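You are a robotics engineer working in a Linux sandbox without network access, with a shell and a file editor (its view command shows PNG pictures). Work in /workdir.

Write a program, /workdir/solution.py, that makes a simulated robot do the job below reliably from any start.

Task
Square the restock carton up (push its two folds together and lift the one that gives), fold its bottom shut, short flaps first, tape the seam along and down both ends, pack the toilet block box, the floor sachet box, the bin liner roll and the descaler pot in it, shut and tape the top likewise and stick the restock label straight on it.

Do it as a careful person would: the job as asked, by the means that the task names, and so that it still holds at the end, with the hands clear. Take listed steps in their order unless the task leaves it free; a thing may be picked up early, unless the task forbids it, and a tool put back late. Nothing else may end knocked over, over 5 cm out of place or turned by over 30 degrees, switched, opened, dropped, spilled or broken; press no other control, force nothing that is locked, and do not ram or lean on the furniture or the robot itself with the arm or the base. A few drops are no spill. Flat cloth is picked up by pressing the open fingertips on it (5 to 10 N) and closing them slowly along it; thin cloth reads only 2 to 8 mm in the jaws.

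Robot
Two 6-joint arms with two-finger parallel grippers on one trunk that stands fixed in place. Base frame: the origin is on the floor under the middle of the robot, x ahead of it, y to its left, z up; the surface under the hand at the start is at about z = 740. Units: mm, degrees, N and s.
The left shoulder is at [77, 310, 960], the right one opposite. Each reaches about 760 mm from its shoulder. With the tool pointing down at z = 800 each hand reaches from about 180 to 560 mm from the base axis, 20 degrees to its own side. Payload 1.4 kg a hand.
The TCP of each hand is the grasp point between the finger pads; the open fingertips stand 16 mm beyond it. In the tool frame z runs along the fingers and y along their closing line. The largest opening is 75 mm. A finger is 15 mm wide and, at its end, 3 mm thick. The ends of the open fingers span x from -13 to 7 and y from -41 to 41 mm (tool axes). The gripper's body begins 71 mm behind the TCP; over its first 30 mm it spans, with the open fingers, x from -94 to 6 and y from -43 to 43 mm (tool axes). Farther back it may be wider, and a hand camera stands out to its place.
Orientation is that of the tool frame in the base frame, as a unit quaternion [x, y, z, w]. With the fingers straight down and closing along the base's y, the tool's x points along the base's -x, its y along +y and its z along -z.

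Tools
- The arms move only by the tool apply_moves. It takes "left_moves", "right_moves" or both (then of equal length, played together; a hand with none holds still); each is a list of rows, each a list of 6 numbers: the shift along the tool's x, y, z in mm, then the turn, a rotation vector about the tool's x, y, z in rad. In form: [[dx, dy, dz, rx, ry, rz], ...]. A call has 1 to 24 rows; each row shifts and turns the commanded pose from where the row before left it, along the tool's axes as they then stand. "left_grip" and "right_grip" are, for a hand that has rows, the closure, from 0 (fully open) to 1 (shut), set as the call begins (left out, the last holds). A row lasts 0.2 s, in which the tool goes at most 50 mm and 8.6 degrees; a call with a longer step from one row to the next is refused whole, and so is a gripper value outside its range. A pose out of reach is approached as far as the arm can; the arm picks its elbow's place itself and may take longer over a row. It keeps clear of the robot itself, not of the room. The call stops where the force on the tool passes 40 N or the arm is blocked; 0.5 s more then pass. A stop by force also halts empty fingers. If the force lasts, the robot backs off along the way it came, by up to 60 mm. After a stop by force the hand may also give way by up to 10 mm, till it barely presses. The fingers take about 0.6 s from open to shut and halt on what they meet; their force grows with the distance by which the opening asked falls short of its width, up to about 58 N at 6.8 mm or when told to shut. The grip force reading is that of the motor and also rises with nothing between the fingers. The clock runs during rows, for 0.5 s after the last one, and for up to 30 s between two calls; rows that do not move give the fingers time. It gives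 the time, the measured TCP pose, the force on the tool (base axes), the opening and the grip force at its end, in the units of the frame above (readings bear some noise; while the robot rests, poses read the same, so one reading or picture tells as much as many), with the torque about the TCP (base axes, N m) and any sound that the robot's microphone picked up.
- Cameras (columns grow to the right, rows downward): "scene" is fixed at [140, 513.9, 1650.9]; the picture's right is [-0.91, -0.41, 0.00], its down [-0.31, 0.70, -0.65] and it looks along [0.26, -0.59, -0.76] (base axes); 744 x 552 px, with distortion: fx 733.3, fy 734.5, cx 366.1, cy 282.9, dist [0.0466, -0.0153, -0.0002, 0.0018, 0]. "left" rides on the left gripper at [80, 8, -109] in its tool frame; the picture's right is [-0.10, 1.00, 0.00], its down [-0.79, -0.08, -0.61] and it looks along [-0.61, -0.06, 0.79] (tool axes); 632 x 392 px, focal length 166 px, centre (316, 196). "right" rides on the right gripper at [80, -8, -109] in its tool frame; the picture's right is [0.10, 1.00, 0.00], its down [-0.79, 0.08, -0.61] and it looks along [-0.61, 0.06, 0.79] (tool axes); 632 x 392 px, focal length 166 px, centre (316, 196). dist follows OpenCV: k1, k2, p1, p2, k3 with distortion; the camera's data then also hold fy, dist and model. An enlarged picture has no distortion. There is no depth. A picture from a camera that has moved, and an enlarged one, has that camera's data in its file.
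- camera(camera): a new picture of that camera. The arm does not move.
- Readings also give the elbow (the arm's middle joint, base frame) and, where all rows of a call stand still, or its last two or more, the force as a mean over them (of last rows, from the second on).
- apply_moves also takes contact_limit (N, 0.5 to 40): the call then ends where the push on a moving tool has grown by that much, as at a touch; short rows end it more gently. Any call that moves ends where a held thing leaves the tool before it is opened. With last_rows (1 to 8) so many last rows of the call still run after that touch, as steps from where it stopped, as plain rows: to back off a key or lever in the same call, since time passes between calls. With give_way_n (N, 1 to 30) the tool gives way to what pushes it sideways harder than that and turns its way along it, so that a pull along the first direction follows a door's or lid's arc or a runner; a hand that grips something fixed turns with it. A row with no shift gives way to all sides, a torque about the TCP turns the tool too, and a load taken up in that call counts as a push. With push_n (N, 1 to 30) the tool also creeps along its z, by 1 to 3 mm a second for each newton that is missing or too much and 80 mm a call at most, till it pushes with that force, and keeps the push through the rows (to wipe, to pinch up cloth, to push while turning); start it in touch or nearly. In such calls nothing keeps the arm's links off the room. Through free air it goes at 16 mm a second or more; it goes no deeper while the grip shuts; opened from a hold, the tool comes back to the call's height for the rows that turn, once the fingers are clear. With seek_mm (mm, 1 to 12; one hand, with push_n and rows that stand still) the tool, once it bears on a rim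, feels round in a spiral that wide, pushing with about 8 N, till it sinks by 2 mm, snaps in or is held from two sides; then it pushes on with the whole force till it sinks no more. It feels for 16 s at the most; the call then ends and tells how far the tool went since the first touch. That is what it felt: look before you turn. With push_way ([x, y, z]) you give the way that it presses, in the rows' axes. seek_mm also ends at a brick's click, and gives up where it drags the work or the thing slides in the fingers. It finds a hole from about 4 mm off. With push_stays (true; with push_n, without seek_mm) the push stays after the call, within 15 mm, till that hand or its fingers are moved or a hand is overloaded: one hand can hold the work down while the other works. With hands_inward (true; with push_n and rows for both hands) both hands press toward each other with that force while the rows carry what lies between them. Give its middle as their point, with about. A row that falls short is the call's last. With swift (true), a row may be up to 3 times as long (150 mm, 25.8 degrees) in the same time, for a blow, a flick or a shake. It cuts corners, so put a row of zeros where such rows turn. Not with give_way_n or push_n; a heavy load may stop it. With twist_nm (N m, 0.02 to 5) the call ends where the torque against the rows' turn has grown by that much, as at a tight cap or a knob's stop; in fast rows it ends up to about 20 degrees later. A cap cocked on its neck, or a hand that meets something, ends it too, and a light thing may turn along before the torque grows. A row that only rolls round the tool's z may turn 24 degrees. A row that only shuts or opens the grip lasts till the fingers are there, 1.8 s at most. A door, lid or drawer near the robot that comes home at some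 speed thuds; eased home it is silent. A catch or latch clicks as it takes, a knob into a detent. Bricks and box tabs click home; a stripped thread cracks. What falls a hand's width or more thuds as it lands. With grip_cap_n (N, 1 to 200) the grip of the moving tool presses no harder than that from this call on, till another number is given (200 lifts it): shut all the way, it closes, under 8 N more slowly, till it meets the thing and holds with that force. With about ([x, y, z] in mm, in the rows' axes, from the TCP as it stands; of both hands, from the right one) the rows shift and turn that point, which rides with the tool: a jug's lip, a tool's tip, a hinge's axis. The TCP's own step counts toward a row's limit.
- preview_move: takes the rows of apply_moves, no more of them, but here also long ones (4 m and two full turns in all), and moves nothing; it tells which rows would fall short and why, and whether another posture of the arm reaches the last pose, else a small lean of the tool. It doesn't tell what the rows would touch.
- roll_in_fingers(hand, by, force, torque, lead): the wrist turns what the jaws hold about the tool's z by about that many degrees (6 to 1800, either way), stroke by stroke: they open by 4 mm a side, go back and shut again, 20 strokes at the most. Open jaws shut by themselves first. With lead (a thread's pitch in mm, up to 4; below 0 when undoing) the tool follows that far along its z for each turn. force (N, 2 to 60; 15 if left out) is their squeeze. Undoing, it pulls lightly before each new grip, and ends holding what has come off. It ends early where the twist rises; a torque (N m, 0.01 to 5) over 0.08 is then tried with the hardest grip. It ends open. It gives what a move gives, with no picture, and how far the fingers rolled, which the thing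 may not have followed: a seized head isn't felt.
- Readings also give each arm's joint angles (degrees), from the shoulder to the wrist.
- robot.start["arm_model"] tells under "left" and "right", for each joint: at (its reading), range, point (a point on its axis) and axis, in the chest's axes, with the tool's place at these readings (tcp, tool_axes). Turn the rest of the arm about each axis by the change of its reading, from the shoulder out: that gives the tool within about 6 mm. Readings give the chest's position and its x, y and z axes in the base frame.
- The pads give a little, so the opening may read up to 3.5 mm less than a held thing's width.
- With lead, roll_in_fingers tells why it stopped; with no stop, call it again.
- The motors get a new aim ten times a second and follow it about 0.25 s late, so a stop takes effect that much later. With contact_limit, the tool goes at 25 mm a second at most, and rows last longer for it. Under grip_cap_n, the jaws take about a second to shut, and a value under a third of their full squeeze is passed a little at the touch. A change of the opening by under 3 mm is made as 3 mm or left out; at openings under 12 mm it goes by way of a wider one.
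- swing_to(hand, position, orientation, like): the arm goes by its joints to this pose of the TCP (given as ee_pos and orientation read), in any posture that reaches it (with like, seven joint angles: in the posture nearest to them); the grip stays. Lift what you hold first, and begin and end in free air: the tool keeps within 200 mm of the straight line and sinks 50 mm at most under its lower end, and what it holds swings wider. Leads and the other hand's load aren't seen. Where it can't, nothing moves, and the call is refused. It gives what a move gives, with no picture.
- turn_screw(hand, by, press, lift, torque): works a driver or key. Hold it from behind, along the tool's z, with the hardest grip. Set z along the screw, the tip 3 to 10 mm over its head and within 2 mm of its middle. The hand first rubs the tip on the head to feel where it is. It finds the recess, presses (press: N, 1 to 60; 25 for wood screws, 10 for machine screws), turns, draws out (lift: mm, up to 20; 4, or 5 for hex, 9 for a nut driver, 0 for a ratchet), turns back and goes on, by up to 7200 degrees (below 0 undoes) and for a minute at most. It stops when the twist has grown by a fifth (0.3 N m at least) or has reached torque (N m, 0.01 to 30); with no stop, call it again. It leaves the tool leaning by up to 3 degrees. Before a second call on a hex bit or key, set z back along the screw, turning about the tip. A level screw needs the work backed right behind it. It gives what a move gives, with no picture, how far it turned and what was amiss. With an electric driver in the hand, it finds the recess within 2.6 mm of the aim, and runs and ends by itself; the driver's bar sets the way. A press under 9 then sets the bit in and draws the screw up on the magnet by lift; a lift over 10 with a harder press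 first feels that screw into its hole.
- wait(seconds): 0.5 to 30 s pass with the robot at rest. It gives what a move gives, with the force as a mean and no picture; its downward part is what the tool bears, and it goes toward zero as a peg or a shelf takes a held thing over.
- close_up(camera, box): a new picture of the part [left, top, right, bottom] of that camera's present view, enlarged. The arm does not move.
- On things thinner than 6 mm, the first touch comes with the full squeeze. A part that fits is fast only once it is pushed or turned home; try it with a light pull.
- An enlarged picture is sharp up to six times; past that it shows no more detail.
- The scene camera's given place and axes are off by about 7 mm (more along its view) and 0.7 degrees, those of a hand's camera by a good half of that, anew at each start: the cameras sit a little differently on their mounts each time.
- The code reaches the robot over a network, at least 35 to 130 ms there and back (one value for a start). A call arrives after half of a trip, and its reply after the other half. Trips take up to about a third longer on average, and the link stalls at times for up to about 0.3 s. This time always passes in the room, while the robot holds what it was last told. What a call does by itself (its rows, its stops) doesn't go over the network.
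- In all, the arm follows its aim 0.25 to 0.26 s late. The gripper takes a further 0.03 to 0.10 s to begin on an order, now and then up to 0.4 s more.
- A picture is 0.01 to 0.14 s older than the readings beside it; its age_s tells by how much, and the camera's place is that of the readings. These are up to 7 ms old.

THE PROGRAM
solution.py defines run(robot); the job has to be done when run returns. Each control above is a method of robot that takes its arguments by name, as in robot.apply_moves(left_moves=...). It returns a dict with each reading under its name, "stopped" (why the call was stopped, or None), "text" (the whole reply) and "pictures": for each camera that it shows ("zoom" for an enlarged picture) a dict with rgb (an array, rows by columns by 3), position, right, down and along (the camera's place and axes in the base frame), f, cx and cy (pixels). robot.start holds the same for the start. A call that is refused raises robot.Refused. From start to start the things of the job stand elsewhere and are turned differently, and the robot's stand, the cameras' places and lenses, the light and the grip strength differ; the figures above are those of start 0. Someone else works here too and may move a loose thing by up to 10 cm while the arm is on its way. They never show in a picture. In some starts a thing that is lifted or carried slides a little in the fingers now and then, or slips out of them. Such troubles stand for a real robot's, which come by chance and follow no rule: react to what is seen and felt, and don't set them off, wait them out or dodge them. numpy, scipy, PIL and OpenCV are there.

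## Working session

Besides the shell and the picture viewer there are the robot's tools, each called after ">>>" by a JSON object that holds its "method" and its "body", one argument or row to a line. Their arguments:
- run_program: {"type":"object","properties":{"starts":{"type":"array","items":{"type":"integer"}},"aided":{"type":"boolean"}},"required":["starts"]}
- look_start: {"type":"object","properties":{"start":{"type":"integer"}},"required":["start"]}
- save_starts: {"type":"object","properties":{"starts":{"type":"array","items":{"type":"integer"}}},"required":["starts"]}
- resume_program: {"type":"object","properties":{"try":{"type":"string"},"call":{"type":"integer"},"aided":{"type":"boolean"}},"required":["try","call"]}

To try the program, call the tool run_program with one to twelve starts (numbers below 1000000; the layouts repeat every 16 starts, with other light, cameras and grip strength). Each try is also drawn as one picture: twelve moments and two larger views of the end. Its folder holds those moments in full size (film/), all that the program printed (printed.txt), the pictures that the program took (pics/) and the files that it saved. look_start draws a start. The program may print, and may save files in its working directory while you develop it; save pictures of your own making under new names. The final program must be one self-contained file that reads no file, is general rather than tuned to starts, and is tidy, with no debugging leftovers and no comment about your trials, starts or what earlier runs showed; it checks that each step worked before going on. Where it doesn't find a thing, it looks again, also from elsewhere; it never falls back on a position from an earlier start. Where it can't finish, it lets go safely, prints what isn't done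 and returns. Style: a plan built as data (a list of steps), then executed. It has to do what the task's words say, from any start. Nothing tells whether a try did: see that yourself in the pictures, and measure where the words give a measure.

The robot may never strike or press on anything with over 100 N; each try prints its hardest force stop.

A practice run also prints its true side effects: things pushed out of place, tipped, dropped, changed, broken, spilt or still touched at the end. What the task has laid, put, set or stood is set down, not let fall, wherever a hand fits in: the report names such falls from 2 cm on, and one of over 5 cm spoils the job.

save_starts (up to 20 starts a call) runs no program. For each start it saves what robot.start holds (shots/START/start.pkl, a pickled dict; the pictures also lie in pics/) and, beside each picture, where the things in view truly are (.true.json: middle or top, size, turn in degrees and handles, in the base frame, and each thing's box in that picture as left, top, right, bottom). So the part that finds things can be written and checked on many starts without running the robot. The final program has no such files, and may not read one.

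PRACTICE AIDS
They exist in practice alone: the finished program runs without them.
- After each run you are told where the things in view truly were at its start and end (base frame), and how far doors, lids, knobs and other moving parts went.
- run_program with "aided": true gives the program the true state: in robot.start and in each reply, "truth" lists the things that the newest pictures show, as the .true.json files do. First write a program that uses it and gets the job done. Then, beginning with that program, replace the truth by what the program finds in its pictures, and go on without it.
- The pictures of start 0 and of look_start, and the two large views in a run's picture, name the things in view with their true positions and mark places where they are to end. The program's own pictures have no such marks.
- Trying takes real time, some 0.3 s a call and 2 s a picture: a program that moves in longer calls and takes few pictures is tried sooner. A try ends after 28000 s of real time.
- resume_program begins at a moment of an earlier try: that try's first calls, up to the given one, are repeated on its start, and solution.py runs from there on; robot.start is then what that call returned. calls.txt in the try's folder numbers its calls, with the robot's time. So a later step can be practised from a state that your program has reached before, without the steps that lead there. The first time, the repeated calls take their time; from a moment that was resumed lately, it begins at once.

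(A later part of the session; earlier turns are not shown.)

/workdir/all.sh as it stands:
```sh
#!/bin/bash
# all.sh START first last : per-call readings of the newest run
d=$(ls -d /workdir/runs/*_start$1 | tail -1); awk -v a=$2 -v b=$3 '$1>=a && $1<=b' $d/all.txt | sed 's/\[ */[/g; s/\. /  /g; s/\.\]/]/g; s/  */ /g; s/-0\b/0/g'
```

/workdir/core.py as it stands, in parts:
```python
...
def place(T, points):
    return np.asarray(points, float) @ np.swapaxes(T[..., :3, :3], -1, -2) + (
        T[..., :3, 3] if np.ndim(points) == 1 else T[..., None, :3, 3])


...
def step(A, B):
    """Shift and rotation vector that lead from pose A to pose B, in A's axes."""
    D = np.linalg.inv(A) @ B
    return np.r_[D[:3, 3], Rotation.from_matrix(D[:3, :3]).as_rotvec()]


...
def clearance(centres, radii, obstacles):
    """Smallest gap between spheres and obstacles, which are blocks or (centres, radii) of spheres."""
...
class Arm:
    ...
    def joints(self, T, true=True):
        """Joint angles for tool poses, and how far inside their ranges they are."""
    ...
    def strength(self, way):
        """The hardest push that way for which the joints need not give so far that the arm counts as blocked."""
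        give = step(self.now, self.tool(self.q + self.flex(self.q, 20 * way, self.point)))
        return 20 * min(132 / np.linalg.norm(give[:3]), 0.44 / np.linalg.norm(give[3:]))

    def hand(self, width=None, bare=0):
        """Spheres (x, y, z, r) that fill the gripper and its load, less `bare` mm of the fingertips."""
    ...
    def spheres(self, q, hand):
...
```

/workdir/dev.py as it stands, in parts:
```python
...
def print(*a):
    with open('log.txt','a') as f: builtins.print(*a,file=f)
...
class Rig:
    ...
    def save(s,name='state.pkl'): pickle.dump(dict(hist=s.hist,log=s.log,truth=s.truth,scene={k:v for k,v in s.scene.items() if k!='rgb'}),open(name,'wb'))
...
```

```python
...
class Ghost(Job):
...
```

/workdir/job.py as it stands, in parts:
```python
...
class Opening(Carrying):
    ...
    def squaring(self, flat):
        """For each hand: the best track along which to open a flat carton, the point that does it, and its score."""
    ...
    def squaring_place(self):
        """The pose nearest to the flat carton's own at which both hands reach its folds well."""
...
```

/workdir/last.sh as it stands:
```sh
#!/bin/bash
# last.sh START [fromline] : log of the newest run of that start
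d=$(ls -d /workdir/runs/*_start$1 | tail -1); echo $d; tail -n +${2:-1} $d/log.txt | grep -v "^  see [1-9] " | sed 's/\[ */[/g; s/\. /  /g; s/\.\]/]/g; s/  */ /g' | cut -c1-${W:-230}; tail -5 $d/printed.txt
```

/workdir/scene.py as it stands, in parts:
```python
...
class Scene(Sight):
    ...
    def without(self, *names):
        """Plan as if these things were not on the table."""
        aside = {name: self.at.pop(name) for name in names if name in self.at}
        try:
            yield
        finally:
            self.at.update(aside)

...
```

>>> {"method": "run_program", "body": {
  "starts": [2,1],
  "aided": true
}}

```text
start 2: the program ran to its end; ended at 617 s after 321 calls; force stops 0; side effects: restock carton front bottom is still touched; picture: runs/060_start2/film.png
truly, at the start (base frame, mm): restock carton middle [373.0, -120.0, 742.0], turned -97.0 degrees; toilet block box middle [296.0, 132.0, 760.0], turned -75.0 degrees; restock carton inside top [329.0, -114.0, 828.0], turned -97.0 degrees; floor sachet box middle [403.0, 83.0, 758.0], turned -142.0 degrees; bin liner roll middle [275.0, 302.0, 758.0], turned -86.0 degrees; descaler pot middle [372.0, 310.0, 760.0], turned 21.0 degrees; restock label middle [579.0, 194.0, 815.0], turned -105.0 degrees; restock carton left bottom flap middle [288.0, -74.0, 749.0], turned to 0.0 degrees (shut 90.0, open 0.0); restock carton front bottom flap middle [280.0, -108.0, 742.0], turned to 0.0 degrees (shut 90.0, open 0.0); restock carton left wall middle [378.0, -85.0, 749.0], turned to 2.0 degrees (shut 90.0, open 0.0); restock carton back bottom flap middle [258.0, -277.0, 752.0], turned to 0.0 degrees (shut 90.0, open 0.0); label feeder middle [604.0, 187.0, 777.0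], turned -105.0 degrees; restock carton left top flap middle [467.0, -97.0, 749.0], turned to 0.0 degrees (shut 90.0, open 0.0); restock carton front top flap middle [466.0, -132.0, 742.0], turned to 0.0 degrees (shut 90.0, open 0.0); restock carton back wall middle [352.0, -288.0, 752.0], turned to 178.0 degrees (shut 90.0, open 0.0); restock carton right bottom flap middle [258.0, -312.0, 745.0], turned to -0.0 degrees (shut 90.0, open 0.0)
truly, at the end (base frame, mm): restock carton middle [278.0, -180.0, 876.0], turned -15.0 degrees; toilet block box middle [300.0, 148.0, 760.0], turned -69.0 degrees; restock carton inside top [301.0, -97.0, 921.0], turned -15.0 degrees; floor sachet box middle [396.0, 177.0, 758.0], turned 60.0 degrees; bin liner roll middle [275.0, 302.0, 758.0], turned -86.0 degrees; descaler pot middle [372.0, 310.0, 760.0], turned 21.0 degrees; restock label middle [579.0, 194.0, 815.0], turned -105.0 degrees; restock carton right bottom flap middle [377.0, -117.0, 923.0], turned to 90.0 degrees (shut 90.0, open 0.0); restock carton front bottom flap middle [290.0, -139.0, 927.0], turned to 90.3 degrees (shut 90.0, open 0.0); restock carton right wall middle [419.0, -129.0, 876.0], turned to 89.9 degrees (shut 90.0, open 0.0); restock carton back bottom flap middle [315.0, -46.0, 953.0], turned to 53.3 degrees (shut 90.0, open 0.0); restock carton left bottom flap middle [226.0, -75.0, 923.0], turned to 90.0 degrees (shut 90.0, open 0.0); restock carton back wall middle [325.0, -13.0, 876.0], turned to 90.1 degrees (shut 90.0, open 0.0); restock carton right top flap middle [419.0, -129.0, 786.0], turned to -0.0 degrees (shut 90.0, open 0.0); restock carton front top flap middle [278.0, -180.0, 783.0], turned to -0.3 degrees (shut 90.0,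 open 0.0); restock carton left wall middle [184.0, -64.0, 876.0], turned to 89.9 degrees (shut 90.0, open 0.0)
truly, parts that move: restock carton left bottom flap turns from 90 (shut) to 0 (open) degrees: 0 at the start, 0 to 138.9 on the way, 90 at the end; restock carton front bottom flap turns from 90 (shut) to 0 (open) degrees: 0 at the start, -1.5 to 90.3 on the way, 90.3 at the end; restock carton left wall turns from 90 (shut) to 0 (open) degrees: 2 at the start, 2 to 135 on the way, 89.9 at the end; restock carton back bottom flap turns from 90 (shut) to 0 (open) degrees: 0 at the start, -4.7 to 90.1 on the way, 53.3 at the end; restock carton left top flap turns from 90 (shut) to 0 (open) degrees: 0 at the start, 0 to 1.3 on the way, 1.2 at the end; restock carton front top flap turns from 90 (shut) to 0 (open) degrees: 0 at the start, -3.5 to 1.5 on the way, -0.3 at the end; restock carton back wall turns from 90 (shut) to 0 (open) degrees: 178 at the start, 45 to 178 on the way, 90.1 at the end; restock carton right bottom flap turns from 90 (shut) to 0 (open) degrees: -0 at the start, -0 to 136.7 on the way, 90 at the end
Could not tape the bottom: the robot stopped: stopped in row 5 (right hand): the held thing left the tool; the commanded pose is now the measured one.
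Could not tape the bottom: the roller is stuck.
Could not tape the bottom: the roller is stuck.
Could not shut the far bottom flap: the long flaps do not lie flat.
Could not shut the near bottom flap: the robot stopped: a pose was out of reach.

start 1: the program ran to its end; ended at 310 s after 177 calls; force stops 0; side effects: none; picture: runs/060_start1/film.png
truly, at the start (base frame, mm): restock carton middle [494.0, -76.0, 742.0], turned -60.0 degrees; toilet block box middle [417.0, 139.0, 760.0], turned -17.0 degrees; restock carton inside top [456.0, -98.0, 828.0], turned -60.0 degrees; floor sachet box middle [554.0, 183.0, 758.0], turned 84.0 degrees; bin liner roll middle [458.0, 308.0, 758.0], turned -130.0 degrees; descaler pot middle [576.0, 290.0, 760.0], turned 150.0 degrees; restock label middle [748.0, 93.0, 815.0], turned -67.0 degrees; restock carton left bottom flap middle [399.0, -90.0, 749.0], turned to 0.0 degrees (shut 90.0, open 0.0); restock carton front bottom flap middle [413.0, -123.0, 742.0], turned to 0.0 degrees (shut 90.0, open 0.0); restock carton left wall middle [477.0, -46.0, 749.0], turned to 2.0 degrees (shut 90.0, open 0.0); restock carton back bottom flap middle [497.0, -270.0, 752.0], turned to 0.0 degrees (shut 90.0, open 0.0); restock carton left top flap middle [555.0, -1.0, 749.0], turned to 0.0 degrees (shut 90.0, open 0.0); restock carton back wall middle [578.0, -224.0, 752.0], turned to 178.0 degrees (shut 90.0, open 0.0); restock carton front top flap middle [576.0, -30.0, 742.0], turned to 0.0 degrees (shut 90.0, open 0.0); restock carton back top flap middle [660.0, -177.0, 752.0], turned to 0.0 degrees (shut 90.0, open 0.0)
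truly, at the end (base frame, mm): restock carton middle [516.0, -70.0, 742.0], turned -66.0 degrees; toilet block box middle [384.0, -365.0, 760.0], turned 20.0 degrees; restock carton inside top [475.0, -88.0, 828.0], turned -66.0 degrees; floor sachet box middle [392.0, 356.0, 758.0], turned 40.0 degrees; bin liner roll middle [458.0, 308.0, 758.0], turned -130.0 degrees; descaler pot middle [576.0, 290.0, 760.0], turned 150.0 degrees; restock label middle [748.0, 93.0, 815.0], turned -67.0 degrees; restock carton left wall middle [502.0, -38.0, 749.0], turned to 2.0 degrees (shut 90.0, open 0.0); restock carton left top flap middle [584.0, -2.0, 749.0], turned to 0.0 degrees (shut 90.0, open 0.0); restock carton left bottom flap middle [419.0, -74.0, 748.0], turned to 0.2 degrees (shut 90.0, open 0.0); restock carton front top flap middle [602.0, -33.0, 742.0], turned to 0.3 degrees (shut 90.0, open 0.0); restock carton front bottom flap middle [430.0, -108.0, 742.0], turned to 0.1 degrees (shut 90.0, open 0.0); label feeder middle [772.0, 103.0, 777.0], turned -67.0 degrees; restock carton back wall middle [584.0, -226.0, 752.0], turned to 178.0 degrees (shut 90.0, open 0.0); restock carton back top flap middle [670.0, -189.0, 751.0], turned to 0.1 degrees (shut 90.0, open 0.0); restock carton back bottom flap middle [498.0, -264.0, 751.0], turned to 0.2 degrees (shut 90.0, open 0.0)
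truly, parts that move: restock carton left bottom flap turns from 90 (shut) to 0 (open) degrees: 0 at the start, 0 to 0.2 on the way, 0.2 at the end; restock carton front bottom flap turns from 90 (shut) to 0 (open) degrees: 0 at the start, 0 to 0.1 on the way, 0.1 at the end; restock carton left wall turns from 90 (shut) to 0 (open) degrees: 2 at the start, 2 to 2 on the way, 2 at the end; restock carton back bottom flap turns from 90 (shut) to 0 (open) degrees: 0 at the start, 0 to 0.2 on the way, 0.2 at the end; restock carton left top flap turns from 90 (shut) to 0 (open) degrees: 0 at the start, 0 to 0 on the way, 0 at the end; restock carton back wall turns from 90 (shut) to 0 (open) degrees: 178 at the start, 178 to 178 on the way, 178 at the end; restock carton front top flap turns from 90 (shut) to 0 (open) degrees: 0 at the start, 0 to 0.4 on the way, 0.3 at the end; restock carton back top flap turns from 90 (shut) to 0 (open) degrees: 0 at the start, 0 to 0.1 on the way, 0.1 at the end
Could not make room for the carton: the toilet block box was not where it had been.
Could not square the carton up: a pose is out of reach of the right arm.
Could not square the carton up: the robot stopped: stopped in row 10 (right hand): the arm was blocked; the commanded pose is now the measured one.
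Could not square the carton up: the hands cannot reach the folds.
Could not square the carton up: the hands cannot reach the folds.
```

```bash
cd /workdir && W=210 ./last.sh 2 | awk '!/^ \[|^ bB|^ fB/' | head -150
```

```text
/workdir/runs/060_start2
moved sent-read [4 -0.5 -3.3 -0.7 0.3 0 ] aim err [1.7 -0 -2.7 -0.3 -0.1 0.1] 2.2
swung sent-read [3.5 0.3 -2.1 -0.6 0.3 -0.2] aim err [1.2 0.7 -1.5 -0.2 -0.1 -0.1] 3.0
.7, -0.8, 0.3]
right_ft_torque: [-0.01, 0.01, -0.05]
right_gripper_width: 75.0
right_finger_force: 0.0
right_joint angles: [42.6, 13.7, 0.0, 88.0, 78.1, 89.4, 42.3]
right_elbow: [121.0, -244.0, 1216.0]
chest position: [-0.1, 0.0, 960.0]
chest axes: [[1.0, 0.0, 0.0], [0.0, 1.0, 0.0], [0.0, 0.0, 1.0]]
back sent-read [-2.2 -0.4 -4 0.4 -0.6 0.3] aim err [-0.3 -0.8 1.4 0.1 0.2 0.2] 5.0
##### 1 make room for the carton t 5.0 call 4
 station [420 -130] flat [0 0 0 0 0 -0]
 carry floor sachet box score 0.75 left [395 175] 60
gripped #10 t19 | l [401 82 749] err [-1 1 -2] F[-5 3 2] w48 | r [304 -452 987] err [-0 -0 -1] F[2 -1 2] w75
lowered #16 t30 | l [393 174 751] err [-1 -0 -0] F[0 0 3] w48 | r [304 -452 986] err [-0 -0 -1] F[2 -1 1] w75
##### 2 square the carton up t 33.7 call 19
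 square both score 1.33
 table [389.7 11 745.5] [342.4 -423.5 746 ]
 7.0 [1.8 -0.9 -0.7]
lifted #37 t62 | l [388 9 746] err [-2 -2 1] F[2 10 6] w0 | r [346 -348 851] err [-1 6 2] F[-1 -8 -0] w40
 403.49 388.67
pressed #42 t73 | l [304 450 989] err [-0 -1 1] F[3 2 -0] w0 | r [366 -209 928] err [4 8 13] F[1 -0 17] w39
over #44 t78 | l [303 452 989] err [-1 0 1] F[0 -1 -1] w0 | r [390 -91 880] err [14 3 25] F[-4 -8 18] w40
##### 3 stand it bottom up t 85.9 call 48
 stand up right score 1.57 top 70 z [0.7 -0.1 -0.7]
pinched #55 t102 | l [304 452 990] err [-0 1 2] F[1 0 -1] w0 | r [464 -179 1027] err [1 1 -2] F[1 1 1] w3
tipped #58 t108 | l [304 452 991] err [-0 1 3] F[1 0 -1] w0 | r [418 -142 1021] err [1 3 1] F[-4 -3 -3] w3
##### 4 lay the tape gun ready t 117.9 call 64
 carry tape gun score 0.98 right [600 -510] 30
gripped #69 t128 | l [304 453 991] err [-0 1 4] F[1 0 0] w0 | r [388 -550 755] err [-2 0 -2] F[1 -0 2] w22
lowered #74 t133 | l [304 453 991] err [-0 1 4] F[0 -0 -0] w0 | r [413 -581 759] err [-1 -2 2] F[1 -1 -2] w22
 rB0 rT0 rW83
##### 5 fold the short bottom flaps in t 136.7 call 77
 fold a short flap left score 0.81 z [0.5 -0.4 -0.8] [0.5 -0.4 -0.8]
 fold a short flap right score 0.95 z [0.3 0.5 -0.8] [0.3 0.5 -0.8]
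short in #82 t151 | l [403 -64 881] err [-3 7 -10] F[2 -7 5] w0 | r [426 -206 883] err [-4 -9 -8] F[-0 2 5] w0
free #84 t153 | l [403 -61 962] err [-1 0 -4] F[0 -1 -3] w0 | r [431 -207 966] err [0 -0 0] F[3 1 -0] w0
 short flaps 7.2 [6 66] [27.7 19.8] [15.8 31.9]
##### 6 bend the near bottom flap over them t 154.8 call 87
 hold the short flaps right score 1.4 room 21.0 z [-0.1 0.6 -0.8]
 bend a long flap left score 0.56 room 16.0 z [0.1 -1 -0.2]
barred #95 t174 | l [322 -55 985] err [-1 0 -5] F[-2 4 6] w3 | r [424 -73 922] err [-2 0 -3] F[-0 0 4] w0
bent #99 t182 | l [378 -47 952] err [-1 1 -0] F[-5 2 5] w3 | r [427 -85 1020] err [-0 1 0] F[1 0 -1] w0
turned #103 t190 | l [334 -94 960] err [-0 1 -1] F[-4 -0 6] w3 | r [427 -85 1021] err [-0 1 1] F[0 0 -1] w0
##### 7 shut the near bottom flap t 192.6 call 106
 off goal [2.5 -13.2 0 0 0 -2.9]
 fold a long flap right score 1.86 z [0.4 0 -0.9] [0.4 0 -0.9]
near shut #112 t203 | l [297 -49 966] err [0 -1 -1] F[1 -3 -2] w30 | r [458 -183 933] err [-3 1 1] F[-4 -1 11] w0
 bears right [-67.1 22.8 3.7]
##### 8 bend the far bottom flap t 205.4 call 115
 bend a long flap left score 0.28 room 34.0 z [0.7 -0.6 -0.5]
bent #122 t222 | l [380 -38 945] err [-1 4 -2] F[-1 2 7] w3 | r [459 -185 933] err [-2 -1 1] F[-2 -0 11] w0
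##### 9 shut the far bottom flap t 226.8 call 125
 hold the flaps left score 0.97 room 53.0 z [0.5 -0.4 -0.8]
held #130 t237 | l [362 -63 934] err [-0 4 4] F[-1 3 20] w44 | r [460 -185 969] err [-1 -2 -3] F[-4 -1 -4] w0
 bears left [88 -1.7 5.2]
 see 10 carton 2 [422 -124 876] 139 [80 33] ERR [-0 1 -0] 0.3
##### 10 tape the bottom t 239.1 call 133
 see 11 tape gun 1 [600 -508 769] 31 [76 49] ERR [-2 2 0] 0.8
gripped #139 t252 | l [361 -64 934] err [-1 3 4] F[-3 4 20] w44 | r [415 -577 756] err [-1 1 0] F[-3 3 3] w22
 >> 141 255.7 ['stopped in row 5 (right hand): the held thing left the tool; the commanded pose is now the measured one']
!!!!! TROUBLE Failed('the robot stopped: stopped in row 5 (right hand): the held thing left the tool; the commanded pose is now the measured one') [631, 436, 125, 404, 397, 378]
trouble #142 t256 | l [370 -72 946] err [8 -5 16] F[-1 1 2] w44 | r [480 -560 869] err [0 0 0] F[0 0 0] w0
 see 12 tape gun 1 [612 -509 769] 39 [77 51] ERR [-2 -1 0] 0.2
 see 13 carton 1 [427 -130 876] 138 [75 32] ERR [-1 3 -0] 0.2
##### 7 shut the near bottom flap t 279.9 call 153
 off goal [-5.2 -4.8 0 0 0 0.8]
 fold a long flap right score 1.61 z [0.4 0 -0.9] [0.4 0 -0.9]
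near shut #157 t287 | l [328 420 951] err [24 -32 -36] F[0 -0 1] w64 | r [462 -193 933] err [-3 -0 1] F[-0 -1 12] w0
 bears right [-67.9 23.2 3.5]
 see 14 carton 2 [431 -133 876] 140 [76 28] ERR [0 -2 -0] 1.5
##### 8 bend the far bottom flap t 291.0 call 160
##### 9 shut the far bottom flap t 291.0 call 160
 hold the flaps left score 0.71 room 64.0 z [0.6 -0.5 -0.6]
held #165 t304 | l [368 -89 947] err [2 -10 17] F[-3 -1 2] w44 | r [463 -191 969] err [-2 1 -3] F[6 2 -1] w0
 bears left [77 8 17.8]
 see 15 carton 2 [439 -125 876] 135 [77 25] ERR [2 -2 -0] -1.2
##### 10 tape the bottom t 305.8 call 168
 see 16 tape gun 1 [611 -505 769] 40 [75 51] ERR [-3 3 0] 0.9
gripped #174 t319 | l [368 -89 947] err [2 -10 17] F[-2 -1 4] w44 | r [442 -604 757] err [1 -0 1] F[0 -0 4] w22
(-133.0, -66.0, 80.0, 5.0, 0.0) #178 roller [-87 8.3 -66.3] err [46 8.3 -0.3] gam 73 tilt [-2.5 1.9] F [-4.2 -1.1 -3.2] w 21.8 L [72 20 74] rip 0 
!!!!! TROUBLE Failed('the roller is stuck') [631, 437, 413]
trouble #179 t331 | l [374 -89 950] err [8 -10 20] F[-3 2 1] w44 | r [574 -240 1036] err [-16 17 -11] F[4 -2 -3] w22
lowered #190 t357 | l [327 418 952] err [23 -33 -36] F[0 -1 2] w64 | r [443 -607 762] err [2 -4 6] F[-4 3 0] w22
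 see 17 carton 1 [411 -72 876] 133 [72 26] ERR [6 4 -0] 0.0
##### 7 shut the near bottom flap t 366.9 call 196
 off goal [45.8 -36 0 0 0 -4 ]
 move the carton left score 1.21 z [0.6 -0.6 -0.5] [0.8 -0.6 -0.3]
 move the carton right score 0.8 z [0.1 0.9 -0.3] [0.1 0.9 -0.5]
shoved #209 t394 | l [344 -68 985] err [36 -41 89] F[3 -5 -2] w0 | r [528 -233 894] err [-4 0 -2] F[-2 1 -0] w0
 see 18 carton 2 [393 -78 876] 137 [73 32] ERR [2 0 -0] 0.3
 fold a long flap right score 1.59 z [0.4 0 -0.9] [0.4 0 -0.9]
near shut #216 t404 | l [343 -67 984] err [35 -40 88] F[2 -3 -1] w0 | r [426 -142 933] err [-4 -1 1] F[-1 -0 15] w0
 bears right [-67.5 24.5 4.3]
 see 19 carton 2 [393 -76 876] 138 [76 31] ERR [-1 1 -0] 0.3
##### 8 bend the far bottom flap t 409.4 call 219
##### 9 shut the far bottom flap t 409.4 call 219
 hold the flaps left score 0.97 room 55.0 z [0.5 -0.4 -0.8]
held #224 t421 | l [335 -38 949] err [5 -18 19] F[-1 -2 4] w44 | r [427 -140 971] err [-3 0 -1] F[1 -1 -2] w0
 bears left [69 10.9 19.7]
 see 20 carton 2 [403 -71 876] 137 [77 27] ERR [4 -1 -0] 0.0
##### 10 tape the bottom t 423.3 call 227
 see 21 tape gun 1 [615 -504 769] 40 [74 50] ERR [-3 4 0] 1.1
gripped #233 t438 | l [334 -38 948] err [5 -18 18] F[0 -2 4] w44 | r [447 -604 758] err [1 -0 1] F[0 0 2] w22
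(-133.0, -66.0, 80.0, 5.0, 0.0) #237 roller [-95.9 9.1 -65.7] err [37.1 9.1 0.3] gam 74 tilt [-2.1 1.7] F [-8 -3.9 -2.5] w 21.8 L [69 21 75] rip 0 
!!!!! TROUBLE Failed('the roller is stuck') [631, 437, 413]
trouble #238 t452 | l [339 -39 951] err [9 -19 21] F[-2 2 2] w44 | r [542 -185 1040] err [-15 13 -8] F[8 -3 -2] w22
lowered #249 t477 | l [327 422 953] err [23 -29 -34] F[2 -0 1] w64 | r [446 -609 762] err [0 -6 6] F[-3 4 -1] w22
 see 22 carton 1 [347 -39 876] 123 [65 29] ERR [-5 0 -0] -0.2
##### 7 shut the near bottom flap t 488.9 call 255
 off goal [115.6 -17.2 0 0 0 -14.4]
 move the carton left score 1.07 z [0.1 -0.9 -0.3] [0.3 -0.9 -0.3]
 move the carton right score 0.8 z [-0.1 0.9 -0.5] [0.1 0.9 -0.5]
shoved #267 t516 | l [347 -66 987] err [38 -39 91] F[4 -3 -1] w0 | r [529 -235 896] err [-3 -2 -0] F[1 -0 -1] w0
 see 23 carton 2 [338 -66 876] 138 [62 9] ERR [29 -19 -0] -7.0
 see 24 carton 4 [309 -46 876] 144 [61 41] ERR [-0 0 -0] -0.7
 fold a long flap right score 1.58 z [0.4 0.2 -0.9] [0.4 0.2 -0.9]
near shut #277 t529 | l [346 -66 987] err [38 -39 91] F[3 -2 1] w0 | r [349 -107 935] err [-5 -3 3] F[2 2 15] w0
 bears right [-67.9 26 5.7]
 see 25 carton 2 [312 -45 876] 145 [76 30] ERR [2 1 -0] 0.1
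##### 8 bend the far bottom flap t 537.3 call 281
##### 9 shut the far bottom flap t 537.3 call 281
 hold the flaps left score 1.2 room 39.0 z [0.4 -0.3 -0.9]
held #286 t549 | l [257 -27 953] err [15 -30 23] F[-2 -1 4] w44 | r [350 -105 974] err [-4 -1 2] F[0 -0 -3] w0
 bears left [55.3 16.6 24.4]
!!!!! TROUBLE Failed('the long flaps do not lie flat') [631, 400, 277]
trouble #287 t549 | l [257 -27 953] err [15 -30 23] F[-2 -1 4] w44 | r [350 -105 974] err [-4 -1 2] F[0 -0 -3] w0
 see 26 carton 1 [315 -34 876] 144 [66 28] ERR [-5 0 -0] -0.2
##### 7 shut the near bottom flap t 569.5 call 296
 off goal [142.3 0.9 0 0 0 7 ]
 move the carton left score 1.07 z [0.5 -0.5 -0.7] [0.8 -0.6 -0.3]
 move the carton right score 0.76 z [-0.2 0.9 -0.3] [0.1 0.9 -0.5]
shoved #309 t599 | l [343 -65 987] err [35 -38 91] F[3 -4 -1] w0 | r [529 -234 895] err [-3 -0 -1] F[5 -2 -2] w0
 see 27 carton 2 [333 -108 876] 166 [68 13] ERR [31 -11 -0] 2.0
 see 28 carton 4 [304 -100 876] 166 [79 26] ERR [2 -4 -0] 1.3
 fold a long flap right score 1.61 z [0.4 0.2 -0.9] [0.4 0.2 -0.9]
near shut #319 t613 | l [342 -65 986] err [34 -38 90] F[1 -2 -0] w0 | r [360 -142 934] err [-7 -4 2] F[1 -1 15] w0
 bears right [-64.7 27 5.5]
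 >> 320 616.9 ["left hand out of reach, approached as far as the arm can: row 14 (row 14: the arm would meet the robot's body; short by 10.0 mm and 3.0 degrees)"]
!!!!! TROUBLE Failed('the robot stopped: a pose was out of reach') [631, 369, 71, 125, 404, 397, 378]
trouble #321 t617 | l [186 -68 1068] err [0 0 0] F[1 -1 -1] w0 | r [360 -142 934] err [-7 -4 2] F[1 -1 15] w0
 raise Failed(f"the robot stopped: {reply['stopped'] or 'a pose was out of reach'}")
core.Failed: the robot stopped: a pose was out of reach

During handling of the above exception, another exception occurred:

Traceback (most recent call last):
 File "/workdir/devjob.py", line 98, in run
```

```bash
cd /workdir && W=230 ./last.sh 1 | head -70; grep "  see [1-9] " runs/060_start1/log.txt | sed 's/  */ /g'; cd runs/060_start2/st; for n in 4 19 48 64 77 87 106 133 153 196 255 296; do echo -n "$n:$(( $(stat -c %Y $n.pkl) - $(stat -c %Y 4.pkl) )) "; done
```

```text
/workdir/runs/060_start1
##### 1 make room for the carton t 0.0 call 0
 station [470 -130] flat [21.9 -12.1 0 0 0 0 ]
 carry toilet block box score 0.58 right [395 -365] 120
!!!!! TROUBLE Failed('the toilet block box was not where it had been') [631, 93, 82, 275, 233, 84]
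trouble #8 t16 | l [304 452 988] err [-1 0 0] F[3 0 1] w75 | r [277 119 868] err [-1 -0 -4] F[1 -1 -0] w75
 [504 -93 809] hd 120 z [87 50 0] fB0 fT0 lB0 lT0 lW2
##### 1 make room for the carton t 30.6 call 17
 station [470 -130] flat [9.4 -34.1 0 0 0 -0.3]
 carry toilet block box score 0.97 left [395 175] 60
gripped #23 t42 | l [446 196 754] err [-2 1 -1] F[0 1 2] w52 | r [303 -451 989] err [-1 0 1] F[0 1 -2] w75
 [528 -135 715] hd 120 z [87 50 0] bB0 bT0 fB0 fT0 lB0 lT0 lW2
lowered #28 t50 | l [394 178 754] err [-1 2 -1] F[-1 -1 3] w52 | r [303 -452 989] err [-1 -0 1] F[1 1 -2] w75
 [531 -129 725] hd 131 z [82 56 12] bB0 bW178 fB0 fT0 lB0 lT0 lW2
 carry floor sachet box score 0.73 left [395 355] 40
gripped #36 t61 | l [555 186 751] err [-0 2 -0] F[1 -1 2] w48 | r [303 -452 990] err [-1 -1 2] F[0 0 -2] w75
 [528 -135 715] hd 120 z [87 50 0] bB0 bT0 fB0 fT0 lB0 lT0 lW2
lowered #41 t69 | l [396 357 753] err [-1 0 1] F[1 -1 2] w48 | r [303 -452 990] err [-1 -1 2] F[1 1 -1] w75
 [531 -129 725] hd 131 z [82 56 12] bB0 bW178 fB0 fT0 lB0 lT0 lW2
 move the flat carton left score 1.6 z [0 -0.4 -0.9] [0 -0.4 -0.9]
 move the flat carton right score 1.92 z [0.2 0 -1 ] [0.2 0 -1 ]
shoved #50 t88 | l [500 19 782] err [-1 -0 0] F[1 -0 -1] w0 | r [539 -141 777] err [-1 -5 -5] F[6 1 -3] w0
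 [533 -127 715] hd 114 z [92 40 -0] bB0 bT0 bW178 fB0 fT0 lB0 lT0 lW2 rW2
##### 2 square the carton up t 90.5 call 53
 square both score 0.02
!!!!! TROUBLE Failed('a pose is out of reach of the right arm') [631, 107, 132, 125, 404, 397, 359, 387]
trouble #55 t94 | l [463 57 811] err [-0 1 -2] F[5 -2 -2] w0 | r [502 -132 1055] err [2 0 -0] F[-1 1 -2] w0
 [533 -127 715] hd 114 z [92 40 -0] bB0 bT0 bW178 fB0 fT0 lB0 lT0 lW2
##### 1 make room for the carton t 109.7 call 64
 station [470 -130] flat [22.8 -10.2 0 0 0 -0 ]
 carry toilet block box score 0.91 right [395 -365] 20
gripped #70 t121 | l [304 452 991] err [0 0 4] F[0 -0 -2] w20 | r [402 196 757] err [-1 -1 -1] F[1 1 2] w52
 [514 -83 809] hd 114 z [92 40 -0] bW178 fB0 fT0 lB0 lT0 lW2
lowered #76 t132 | l [304 452 992] err [0 0 4] F[0 -1 -0] w20 | r [397 -360 755] err [-5 2 -2] F[0 0 0] w52
 [546 -152 740] hd 106 z [93 33 -13] bB0 bT0 bW178 fB0 lB0 rB0 rT0 rW2
 move the flat carton left score 1.6 z [0 -0.4 -0.9] [0 -0.4 -0.9]
 move the flat carton right score 1.85 z [0.2 0 -1 ] [0.2 0 -1 ]
shoved #86 t153 | l [471 26 780] err [-4 -0 -2] F[-1 -0 -2] w0 | r [541 -123 779] err [1 -4 -3] F[8 3 -2] w0
 [534 -122 715] hd 114 z [92 40 0] bB0 bT0 bW178 fB0 fT0 lB0 lT0 lW2 rW2
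##### 2 square the carton up t 155.1 call 89
 square both score 0.52
 see 10 flat carton 2 [516 -66 742] 114 [71 32] ERR [10 -6 0] -0.2
 table [461.6 53.6 746.3] [638.4 -345.8 745.6]
 6.0 [-1.2 -0.7 -2.8]
 6.0 [-2.3 -1.3 -3 ]
 6.0 [0.8 -1.9 2.5]
 6.0 [-1.7 -1.3 -1.7]
lifted #112 t190 | l [461 52 747] err [-0 -2 1] F[-3 9 7] w0 | r [613 -285 849] err [6 -3 3] F[9 -10 1] w41
 [553 -153 773] hd 115 z [91 42 1] bB0 bT0 bW178 lB0 lT0 lW2 rB0 rT0 rW2
 399.55 398.92
 5.0 [0.4 -0.2 -1.9]
 5.0 [-1 -0.3 -1.8]
 5.0 [-0.1 -1.2 0.6]
lifted #125 t213 | l [461 52 747] err [-0 -1 1] F[-1 7 7] w0 | r [612 -287 846] err [5 -5 1] F[0 -8 -0] w41
 [552 -154 770] hd 114 z [91 41 1] bB0 bT0 bW178 lB0 lT0 lW2 rB0 rT0 rW2
 400.07 399.96
 7.0 [-1.2 -0.4 -3.9]
 7.0 [-1.2 -1.6 -1.3]
 7.0 [0.9 -1.1 2.7]
 7.0 [-0.7 -0.6 -2.7]
 >> 138 236.3 ['stopped in row 10 (right hand): the arm was blocked; the commanded pose is now the measured one']
!!!!! TROUBLE Failed('the robot stopped: stopped in row 10 (right hand): the arm was blocked; the commanded pose is now the measured one') [631, 150, 397, 378]
trouble #139 t236 | l [462 53 748] err [0 -0 2] F[-1 1 -1] w0 | r [621 -298 799] err [0 0 0] F[-0 0 0] w40
 [537 -119 715] hd 114 z [91 40 -0] bB0 bT0 bW178 fB0 fT0 lB0 lT0 lW2
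 see 11 flat carton 1 [513 -67 742] 114 [71 47] ERR [-2 3 0] -0.2
##### 1 make room for the carton t 253.7 call 147
 station [470 -130] flat [22.9 -10.1 0 0 0 -0 ]
 move the flat carton left score 1.6 z [0 -0.4 -0.9] [0 -0.4 -0.9]
 move the flat carton right score 1.63 z [0.2 0 -1 ] [0.2 0 -1 ]
shoved #154 t270 | l [470 62 750] err [-15 40 -32] F[6 -3 -4] w0 | r [539 -118 790] err [-10 6 8] F[2 0 -2] w0
 see 1 toilet block box 1 [449. 145. 760.] -8 [ 2. 22.] ERR [ 1. -55. 0.] -0.0
 see 2 toilet block box 2 [450. 197. 760.] -8 [70. 46.] ERR [ 2. -3. 0.] -0.0
 see 3 flat carton 2 [493. -74. 742.] 120 [81. 43.] ERR [-1. 2. 0.] -0.5
 see 4 toilet block box 1 [448. 196. 760.] -9 [76. 48.] ERR [-0. -4. 0.] -1.2
 see 5 floor sachet box 1 [555. 181. 758.] 84 [74. 53.] ERR [ 1. -2. 0.] -0.2
 see 6 flat carton 2 [513. -66. 742.] 112 [73. 26.] ERR [ 7. -1. 0.] -1.7
 see 7 flat carton 2 [504. -62. 742.] 114 [79. 40.] ERR [-2. 3. 0.] -0.0
 see 8 toilet block box 1 [399. 190. 760.] 60 [76. 27.] ERR [3. 9. 0.] -0.6
 see 9 flat carton 2 [510. -60. 742.] 114 [76. 29.] ERR [ 4. -0. 0.] -0.2
4:0 19:63 48:187 64:258 77:313 87:357 106:458 133:602 153:693 196:945 255:1372 296:1590 
```

```bash
cd /workdir && ./all.sh 1 45 50 | cut -c1-200; ./all.sh 1 82 86 | cut -c1-200; ./all.sh 1 106 112 | cut -c1-200; ./all.sh 1 134 138 | cut -c1-200;  sed -n 146,151p job.py; ./all.sh 2 139 150 | cut -c1-200
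```

```text
45 76.8 | l [460 -14 783] e[63 -370 -33] P[0 0 0] F[-2 2 1] w0 q[28 49 86 30 71 80] | r [303 -452 990] e[-1 -1 3] P[0 0 0] F[0 0 -1] w75 q[-34 -5 105 66 87 -13]
46 81.8 | l [460 -14 783] e[1 -1 1] P[0 0 0] F[-3 2 0] w0 q[29 49 86 30 71 80] | r [536 -152 783] e[232 300 -204] P[0 0 0] F[-8 -3 1] w0 q[16 52 72 45 93 39]
47 83.2 | l [457 -13 757] e[-2 -1 -25] P[0 0 0] F[-3 2 4] w0 q[29 52 88 26 71 80] | r [535 -152 759] e[-2 0 -23] P[0 0 0] F[-3 -1 3] w0 q[16 54 74 41 93 40]
48 86.0 | l [474 5 755] e[15 17 1] P[0 0 0] F[-8 -1 7] w0 q[24 58 78 35 65 74] | r [537 -145 757] e[-1 7 3] P[0 0 0] F[-6 -4 9] w0 q[17 56 70 44 95 41]
49 87.8 | l [500 19 782] e[-1 0 28] P[0 0 -7] F[1 0 -1] w0 q[22 55 76 38 68 73] | r [539 -141 777] e[-1 -5 23] P[0 0 -7] F[6 1 -3] w0 q[17 55 68 47 95 41]
82 147.2 | l [477 3 783] e[1 1 1] P[0 0 0] F[-3 2 0] w0 q[26 51 83 33 70 77] | r [541 -143 783] e[139 220 -39] P[0 0 0] F[-7 -3 1] w0 q[17 54 69 46 93 41]
83 148.6 | l [475 2 757] e[-1 0 -25] P[0 0 0] F[-2 4 4] w0 q[26 53 85 28 70 77] | r [541 -143 759] e[1 2 -23] P[0 0 0] F[0 0 2] w0 q[17 56 71 42 93 41]
84 150.6 | l [475 14 756] e[0 12 2] P[0 0 0] F[4 -4 2] w0 q[24 53 87 26 68 74] | r [540 -136 757] e[-1 8 3] P[0 0 0] F[-8 -6 11] w0 q[19 58 67 46 96 43]
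85 152.6 | l [471 26 780] e[-4 0 26] P[0 0 -7] F[-1 0 -2] w0 q[23 49 87 32 68 74] | r [541 -123 779] e[1 -4 25] P[0 0 -7] F[8 3 -2] w0 q[19 56 65 48 95 43]
106 181.0 | l [460 54 746] e[-1 0 -1] P[0 0 -8] F[3 -1 5] w0 q[21 42 124 -26 70 57] | r [622 -321 750] e[-4 5 -4] P[0 0 0] F[8 -3 -2] w40 q[-10 63 65 32 54 -19]
107 181.8 | l [461 53 747] e[-1 -1 1] P[0 0 -8] F[1 2 4] w0 q[21 42 124 -26 70 57] | r [622 -318 750] e[-1 0 -5] P[0 0 0] F[0 -4 -1] w40 q[-10 63 65 31 54 -19]
108 182.8 | l [461 52 748] e[0 -2 1] P[2 -4 -8] F[-2 8 4] w0 q[21 42 124 -26 70 57] | r [620 -315 747] e[-4 3 -7] P[-2 4 0] F[6 -9 1] w41 q[-10 63 65 31 53 -19]
109 184.2 | l [463 51 750] e[1 -3 3] P[4 -9 -8] F[-4 14 3] w0 q[21 42 123 -26 70 57] | r [618 -311 753] e[-5 9 2] P[-4 9 0] F[12 -17 -2] w41 q[-10 62 65 33 53 -19]
110 186.6 | l [463 51 749] e[1 -3 3] P[8 -17 -8] F[-4 13 2] w0 q[22 42 123 -26 70 57] | r [619 -308 791] e[-4 12 30] P[-8 17 0] F[11 -15 -2] w41 q[-9 58 64 37 53 -19]
111 189.6 | l [461 52 747] e[0 -2 1] P[8 -17 -8] F[-3 9 7] w0 q[21 42 123 -26 70 57] | r [621 -302 841] e[-1 14 48] P[-8 17 0] F[9 -10 1] w41 q[-8 51 66 39 54 -17]
134 229.8 | l [461 53 747] e[-1 0 0] P[2 -4 -8] F[0 2 5] w0 q[21 42 124 -26 70 57] | r [623 -320 750] e[-4 6 -5] P[0 0 0] F[5 -2 -2] w40 q[-11 63 64 32 53 -19]
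135 230.8 | l [461 53 747] e[-1 0 0] P[2 -4 -8] F[-1 2 5] w0 q[21 42 124 -26 70 57] | r [621 -318 749] e[-2 0 -5] P[0 0 0] F[-2 -2 -1] w40 q[-10 62 65 31 53 -19]
136 231.8 | l [461 52 748] e[-1 -1 2] P[2 -4 -8] F[-3 6 5] w0 q[21 42 124 -27 70 57] | r [619 -315 748] e[-4 3 -7] P[-2 4 0] F[6 -9 1] w41 q[-10 62 66 31 53 -19]
137 233.2 | l [463 51 749] e[1 -2 3] P[4 -9 -8] F[-6 14 5] w0 q[22 42 124 -27 70 57] | r [617 -310 754] e[-5 9 4] P[-4 9 0] F[9 -15 -2] w41 q[-10 62 66 32 52 -19]
138 236.3 | l [462 53 748] e[0 0 2] P[8 -17 -8] F[-1 1 -1] w0 q[21 42 124 -26 70 57] | r [629 -315 792] e[7 5 31] P[-8 17 0] F[0 0 0] w40 q[-9 58 63 36 55 -19]
                miss += 0.8 * (right.working[2] - fold[2])
            squeeze(4, right.aim)
            shut = squeeze(10, to(right, right.working - 1.5 * along + UP))
            squeeze(hardest, shifted(right.aim, 10 * UP))
            self.go(right, arc([8, 14]), mm=4)
            span = squeeze(10, arc([22, 30]))
140 253.8 | l [361 -64 934] e[-1 3 4] P[0 0 -15] F[-2 4 20] w44 q[52 17 100 23 97 8] | r [416 -578 814] e[0 0 58] P[0 0 0] F[1 1 -7] w22 q[-47 42 87 49 78 102]
141 255.7 | l [370 -72 946] e[8 -5 16] P[0 0 -15] F[-1 1 2] w44 q[52 17 100 21 98 9] | r [623 -436 920] e[24 72 91] P[0 0 0] F[0 0 0] w0 q[-43 39 85 41 69 89]
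143 257.9 | l [393 -93 1045] e[30 -26 115] P[0 0 -15] F[-1 0 0] w64 q[52 9 99 11 99 9] | r [623 -435 920] e[0 0 0] P[0 0 0] F[0 -1 -1] w0 q[-44 39 85 41 69 89]
144 259.2 | l [392 -93 1045] e[22 -21 99] P[0 0 0] F[1 0 -2] w64 q[52 9 99 11 99 9] | r [622 -435 920] e[-1 0 0] P[0 0 0] F[1 -2 1] w20 q[-44 39 85 40 69 89]
145 261.2 | l [372 -62 1110] e[2 10 163] P[0 0 0] F[1 -2 -1] w64 q[51 1 94 23 97 8] | r [479 -560 869] e[0 0 0] P[0 0 0] F[1 -1 1] w20 q[-44 39 85 40 69 89]
146 262.2 | l [372 -62 1110] e[8 -7 95] P[0 0 0] F[0 -1 -2] w64 q[51 1 94 23 97 8] | r [476 -561 885] e[-4 -1 15] P[0 0 0] F[3 -4 1] w20 q[-43 35 87 39 72 89]
147 267.7 | l [329 420 952] e[-36 475 -62] P[0 0 0] F[1 0 2] w64 q[-36 -3 114 51 68 -10] | r [476 -560 885] e[2 0 -2] P[0 0 0] F[3 -4 0] w20 q[-43 35 87 40 72 89]
148 273.1 | l [328 420 952] e[24 -31 -36] P[0 0 0] F[1 1 1] w64 q[-36 -3 114 51 68 -10] | r [329 -457 974] e[-145 103 88] P[0 0 0] F[1 -2 1] w20 q[-33 3 101 61 85 4]
149 274.5 | l [328 420 952] e[24 -31 -36] P[0 0 0] F[1 0 1] w64 q[-36 -3 114 51 68 -10] | r [303 -452 987] e[-28 6 12] P[0 0 0] F[2 0 1] w20 q[-31 -2 103 64 87 -11]
150 276.2 | l [328 420 952] e[24 -31 -36] P[0 0 0] F[1 0 1] w64 q[-36 -3 114 51 68 -10] | r [416 -484 985] e[112 -32 -2] P[0 0 0] F[-4 4 -3] w20 q[-32 7 99 43 72 -27]
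```

```bash
cd /workdir && for d in runs/053_start*; do echo $d $(stat -c %y $d/survey.pkl | cut -c12-19) $(stat -c %y $d/film.png | cut -c12-19); done; cat > g9.py <<'EOF'
from ghost import *
for L in range(16):
    g=Ghost(L)
    with g.without(*GOODS):
        flat,goal=g.at['flat carton'],g.squaring_place(); o=[]
        for T in (flat,goal):
            p=g.squaring(T); r=g.right; r.read=r.joints(p[r][0][1])[0]; r.point=p[r][1]
            o+=['|',*[round(float(v[2]),2) for v in p.values()],'rC',round(np.linalg.norm(place(T,[FOLD_C,0,0])[:2]-[60,-300])),'F',round(r.strength(T[:3,0]))]
    print(L,*o,step(flat,goal)[[0,1,5]]*[1,1,57])
EOF
OMP_NUM_THREADS=1 python3 g9.py
```

```text
runs/053_start24 17:14:10 00:00:00
runs/053_start25 17:14:34 00:00:00
runs/053_start26 17:14:10 00:00:00
runs/053_start27 17:14:37 00:00:00
runs/053_start28 17:14:37 00:00:00
runs/053_start29 17:14:39 00:00:00
runs/053_start30 17:14:08 00:00:00
runs/053_start31 17:14:10 00:00:00
0 | 1.33 1.04 rC 376 F 22 | 1.33 1.04 rC 376 F 22 [-0.  0.  0.]
1 | 1.33 -0.2 rC 578 F 17 | 1.33 1.24 rC 508 F 21 [ 21.8 -12.2 -14.9]
2 | 1.33 1.68 rC 296 F 22 | 1.33 1.68 rC 296 F 22 [-0.  0. -0.]
3 | 1.33 1.01 rC 363 F 21 | 1.33 1.01 rC 363 F 21 [ 0.  0. -0.]
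4 | 1.15 1.35 rC 482 F 23 | 1.15 1.35 rC 482 F 23 [ 0.  0. -0.]
5 | 1.06 -0.84 rC 45 F 21 | 1.33 1.41 rC 209 F 28 [69.6 12.6 29.8]
6 | 1.33 0.27 rC 508 F 18 | 1.33 1.12 rC 484 F 18 [ 4.7 24.6  0. ]
7 | 1.33 1.06 rC 413 F 25 | 1.33 1.06 rC 413 F 25 [ 0.  0. -0.]
8 | 1.33 1.03 rC 422 F 21 | 1.33 1.03 rC 422 F 21 [ 0. -0. -0.]
9 | 1.29 1.13 rC 511 F 19 | 1.29 1.13 rC 511 F 19 [ 0.  0. -0.]
10 | 1.33 -1.6 rC 547 F 19 | 1.33 1.11 rC 539 F 17 [ 64.2 -46.2   0. ]
11 | 1.33 1.41 rC 495 F 20 | 1.33 1.41 rC 495 F 20 [0. 0. 0.]
12 | 1.33 1.2 rC 468 F 20 | 1.33 1.2 rC 468 F 20 [-0.  0.  0.]
13 | 1.33 1.12 rC 428 F 22 | 1.33 1.12 rC 428 F 22 [0. 0. 0.]
14 | 1.33 0.89 rC 432 F 21 | 1.33 0.89 rC 432 F 21 [0. 0. 0.]
15 | 1.07 1.68 rC 415 F 25 | 1.07 1.68 rC 415 F 25 [ 0.  0. -0.]
```

```bash
cd /workdir && for d in runs/052_start* runs/053_start*; do echo $d $(stat -c '%w' $d | cut -c12-19) $(find $d -type f -newermt 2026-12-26 -printf '%TT %f\n' | sort | sed -n '1p;$p' | sed -E 's/\.[0-9]{6,}//' | tr '\n' ' '); done; free -m; nproc; ls runs/060_start2 | tr '\n' ' '; du -sh runs; df -h /workdir | tail -1
```

```text
runs/052_start16 17:09:35 17:09:35 solution.py 17:11:11 log.txt
runs/052_start17 17:09:34 17:09:34 solution.py 17:11:07 log.txt
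runs/052_start18 17:09:36 17:09:36 solution.py 17:11:13 log.txt
runs/052_start19 17:10:09 17:10:09 solution.py 17:11:47 log.txt
runs/052_start20 17:09:32 17:09:32 solution.py 17:11:03 log.txt
runs/052_start21 17:10:05 17:10:05 solution.py 17:11:41 log.txt
runs/052_start22 17:10:07 17:10:07 solution.py 17:11:48 log.txt
runs/052_start23 17:10:08 17:10:08 solution.py 17:11:38 log.txt
runs/053_start24 17:12:32 17:12:32 solution.py 17:14:24 log.txt
runs/053_start25 17:13:01 17:13:01 solution.py 17:14:45 log.txt
runs/053_start26 17:12:30 17:12:30 solution.py 17:14:25 log.txt
runs/053_start27 17:13:04 17:13:04 solution.py 17:14:49 log.txt
runs/053_start28 17:13:05 17:13:05 solution.py 17:14:50 log.txt
runs/053_start29 17:13:09 17:13:09 solution.py 17:14:52 log.txt
runs/053_start30 17:12:29 17:12:29 solution.py 17:14:22 log.txt
runs/053_start31 17:12:32 17:12:32 solution.py 17:14:24 log.txt
               total        used        free      shared  buff/cache   available
Mem:            3984         356        3372          13         482        3628
Swap:              0           0           0
2
all.txt calls.txt film film.png log.txt pics printed.txt see solution.py st w 2.4G	runs
/dev/vda        252G  4.2G   77G   6% /
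```

```bash
cd /workdir; ./all.sh 2 320 320 | cut -c1-200; python3 - <<'EOF'
from job import *
np.set_printoptions(precision=0,suppress=True,linewidth=200)
import re
l=[x for x in open('runs/060_start2/all.txt') if x.startswith('320 ')][0]
q=np.array(re.search(r'q\[(.*?)\]',l).group(1).split(),float); a=Arm('left'); a.width=0
c,r=a.spheres(q,a.hand()); k=np.argsort(c[:,0]-r)[:14]; print(np.c_[c,r][k], clearance(c,r,[TRUNK]))
EOF
python3 -c "
from PIL import Image
i=Image.open('/workdir/runs/060_start2/film.png'); print(i.size); i.resize((i.width*2//3,i.height*2//3)).save('/workdir/v/a.png')"
```

```text
320 616.9 | l [186 -68 1068] e[-122 -42 172] P[0 0 0] F[1 -1 -1] w0 q[98 0 143 -52 149 -89] | r [360 -142 934] e[-7 -4 2] P[0 0 -9] F[1 -1 15] w0 q[27 3 111 42 89 10]
[[  20.   12. 1133.   40.]
 [  20.   14. 1063.   38.]
 [  25.   50. 1099.   40.]
 [  30.   87. 1064.   42.]
 [  35.  123. 1113.   38.]
 [  40.  160. 1162.   40.]
 [  48.  218. 1241.   48.]
 [  44.  189. 1201.   42.]
 [  57.  280. 1224.   50.]
 [  40.   -3. 1063.   31.]
 [  57.  280. 1145.   45.]
 [  57.  280. 1066.   45.]
 [  62.  -20. 1063.   31.]
 [  65.  -64. 1040.   22.]] 103.276611328125
(1280, 1000)
```

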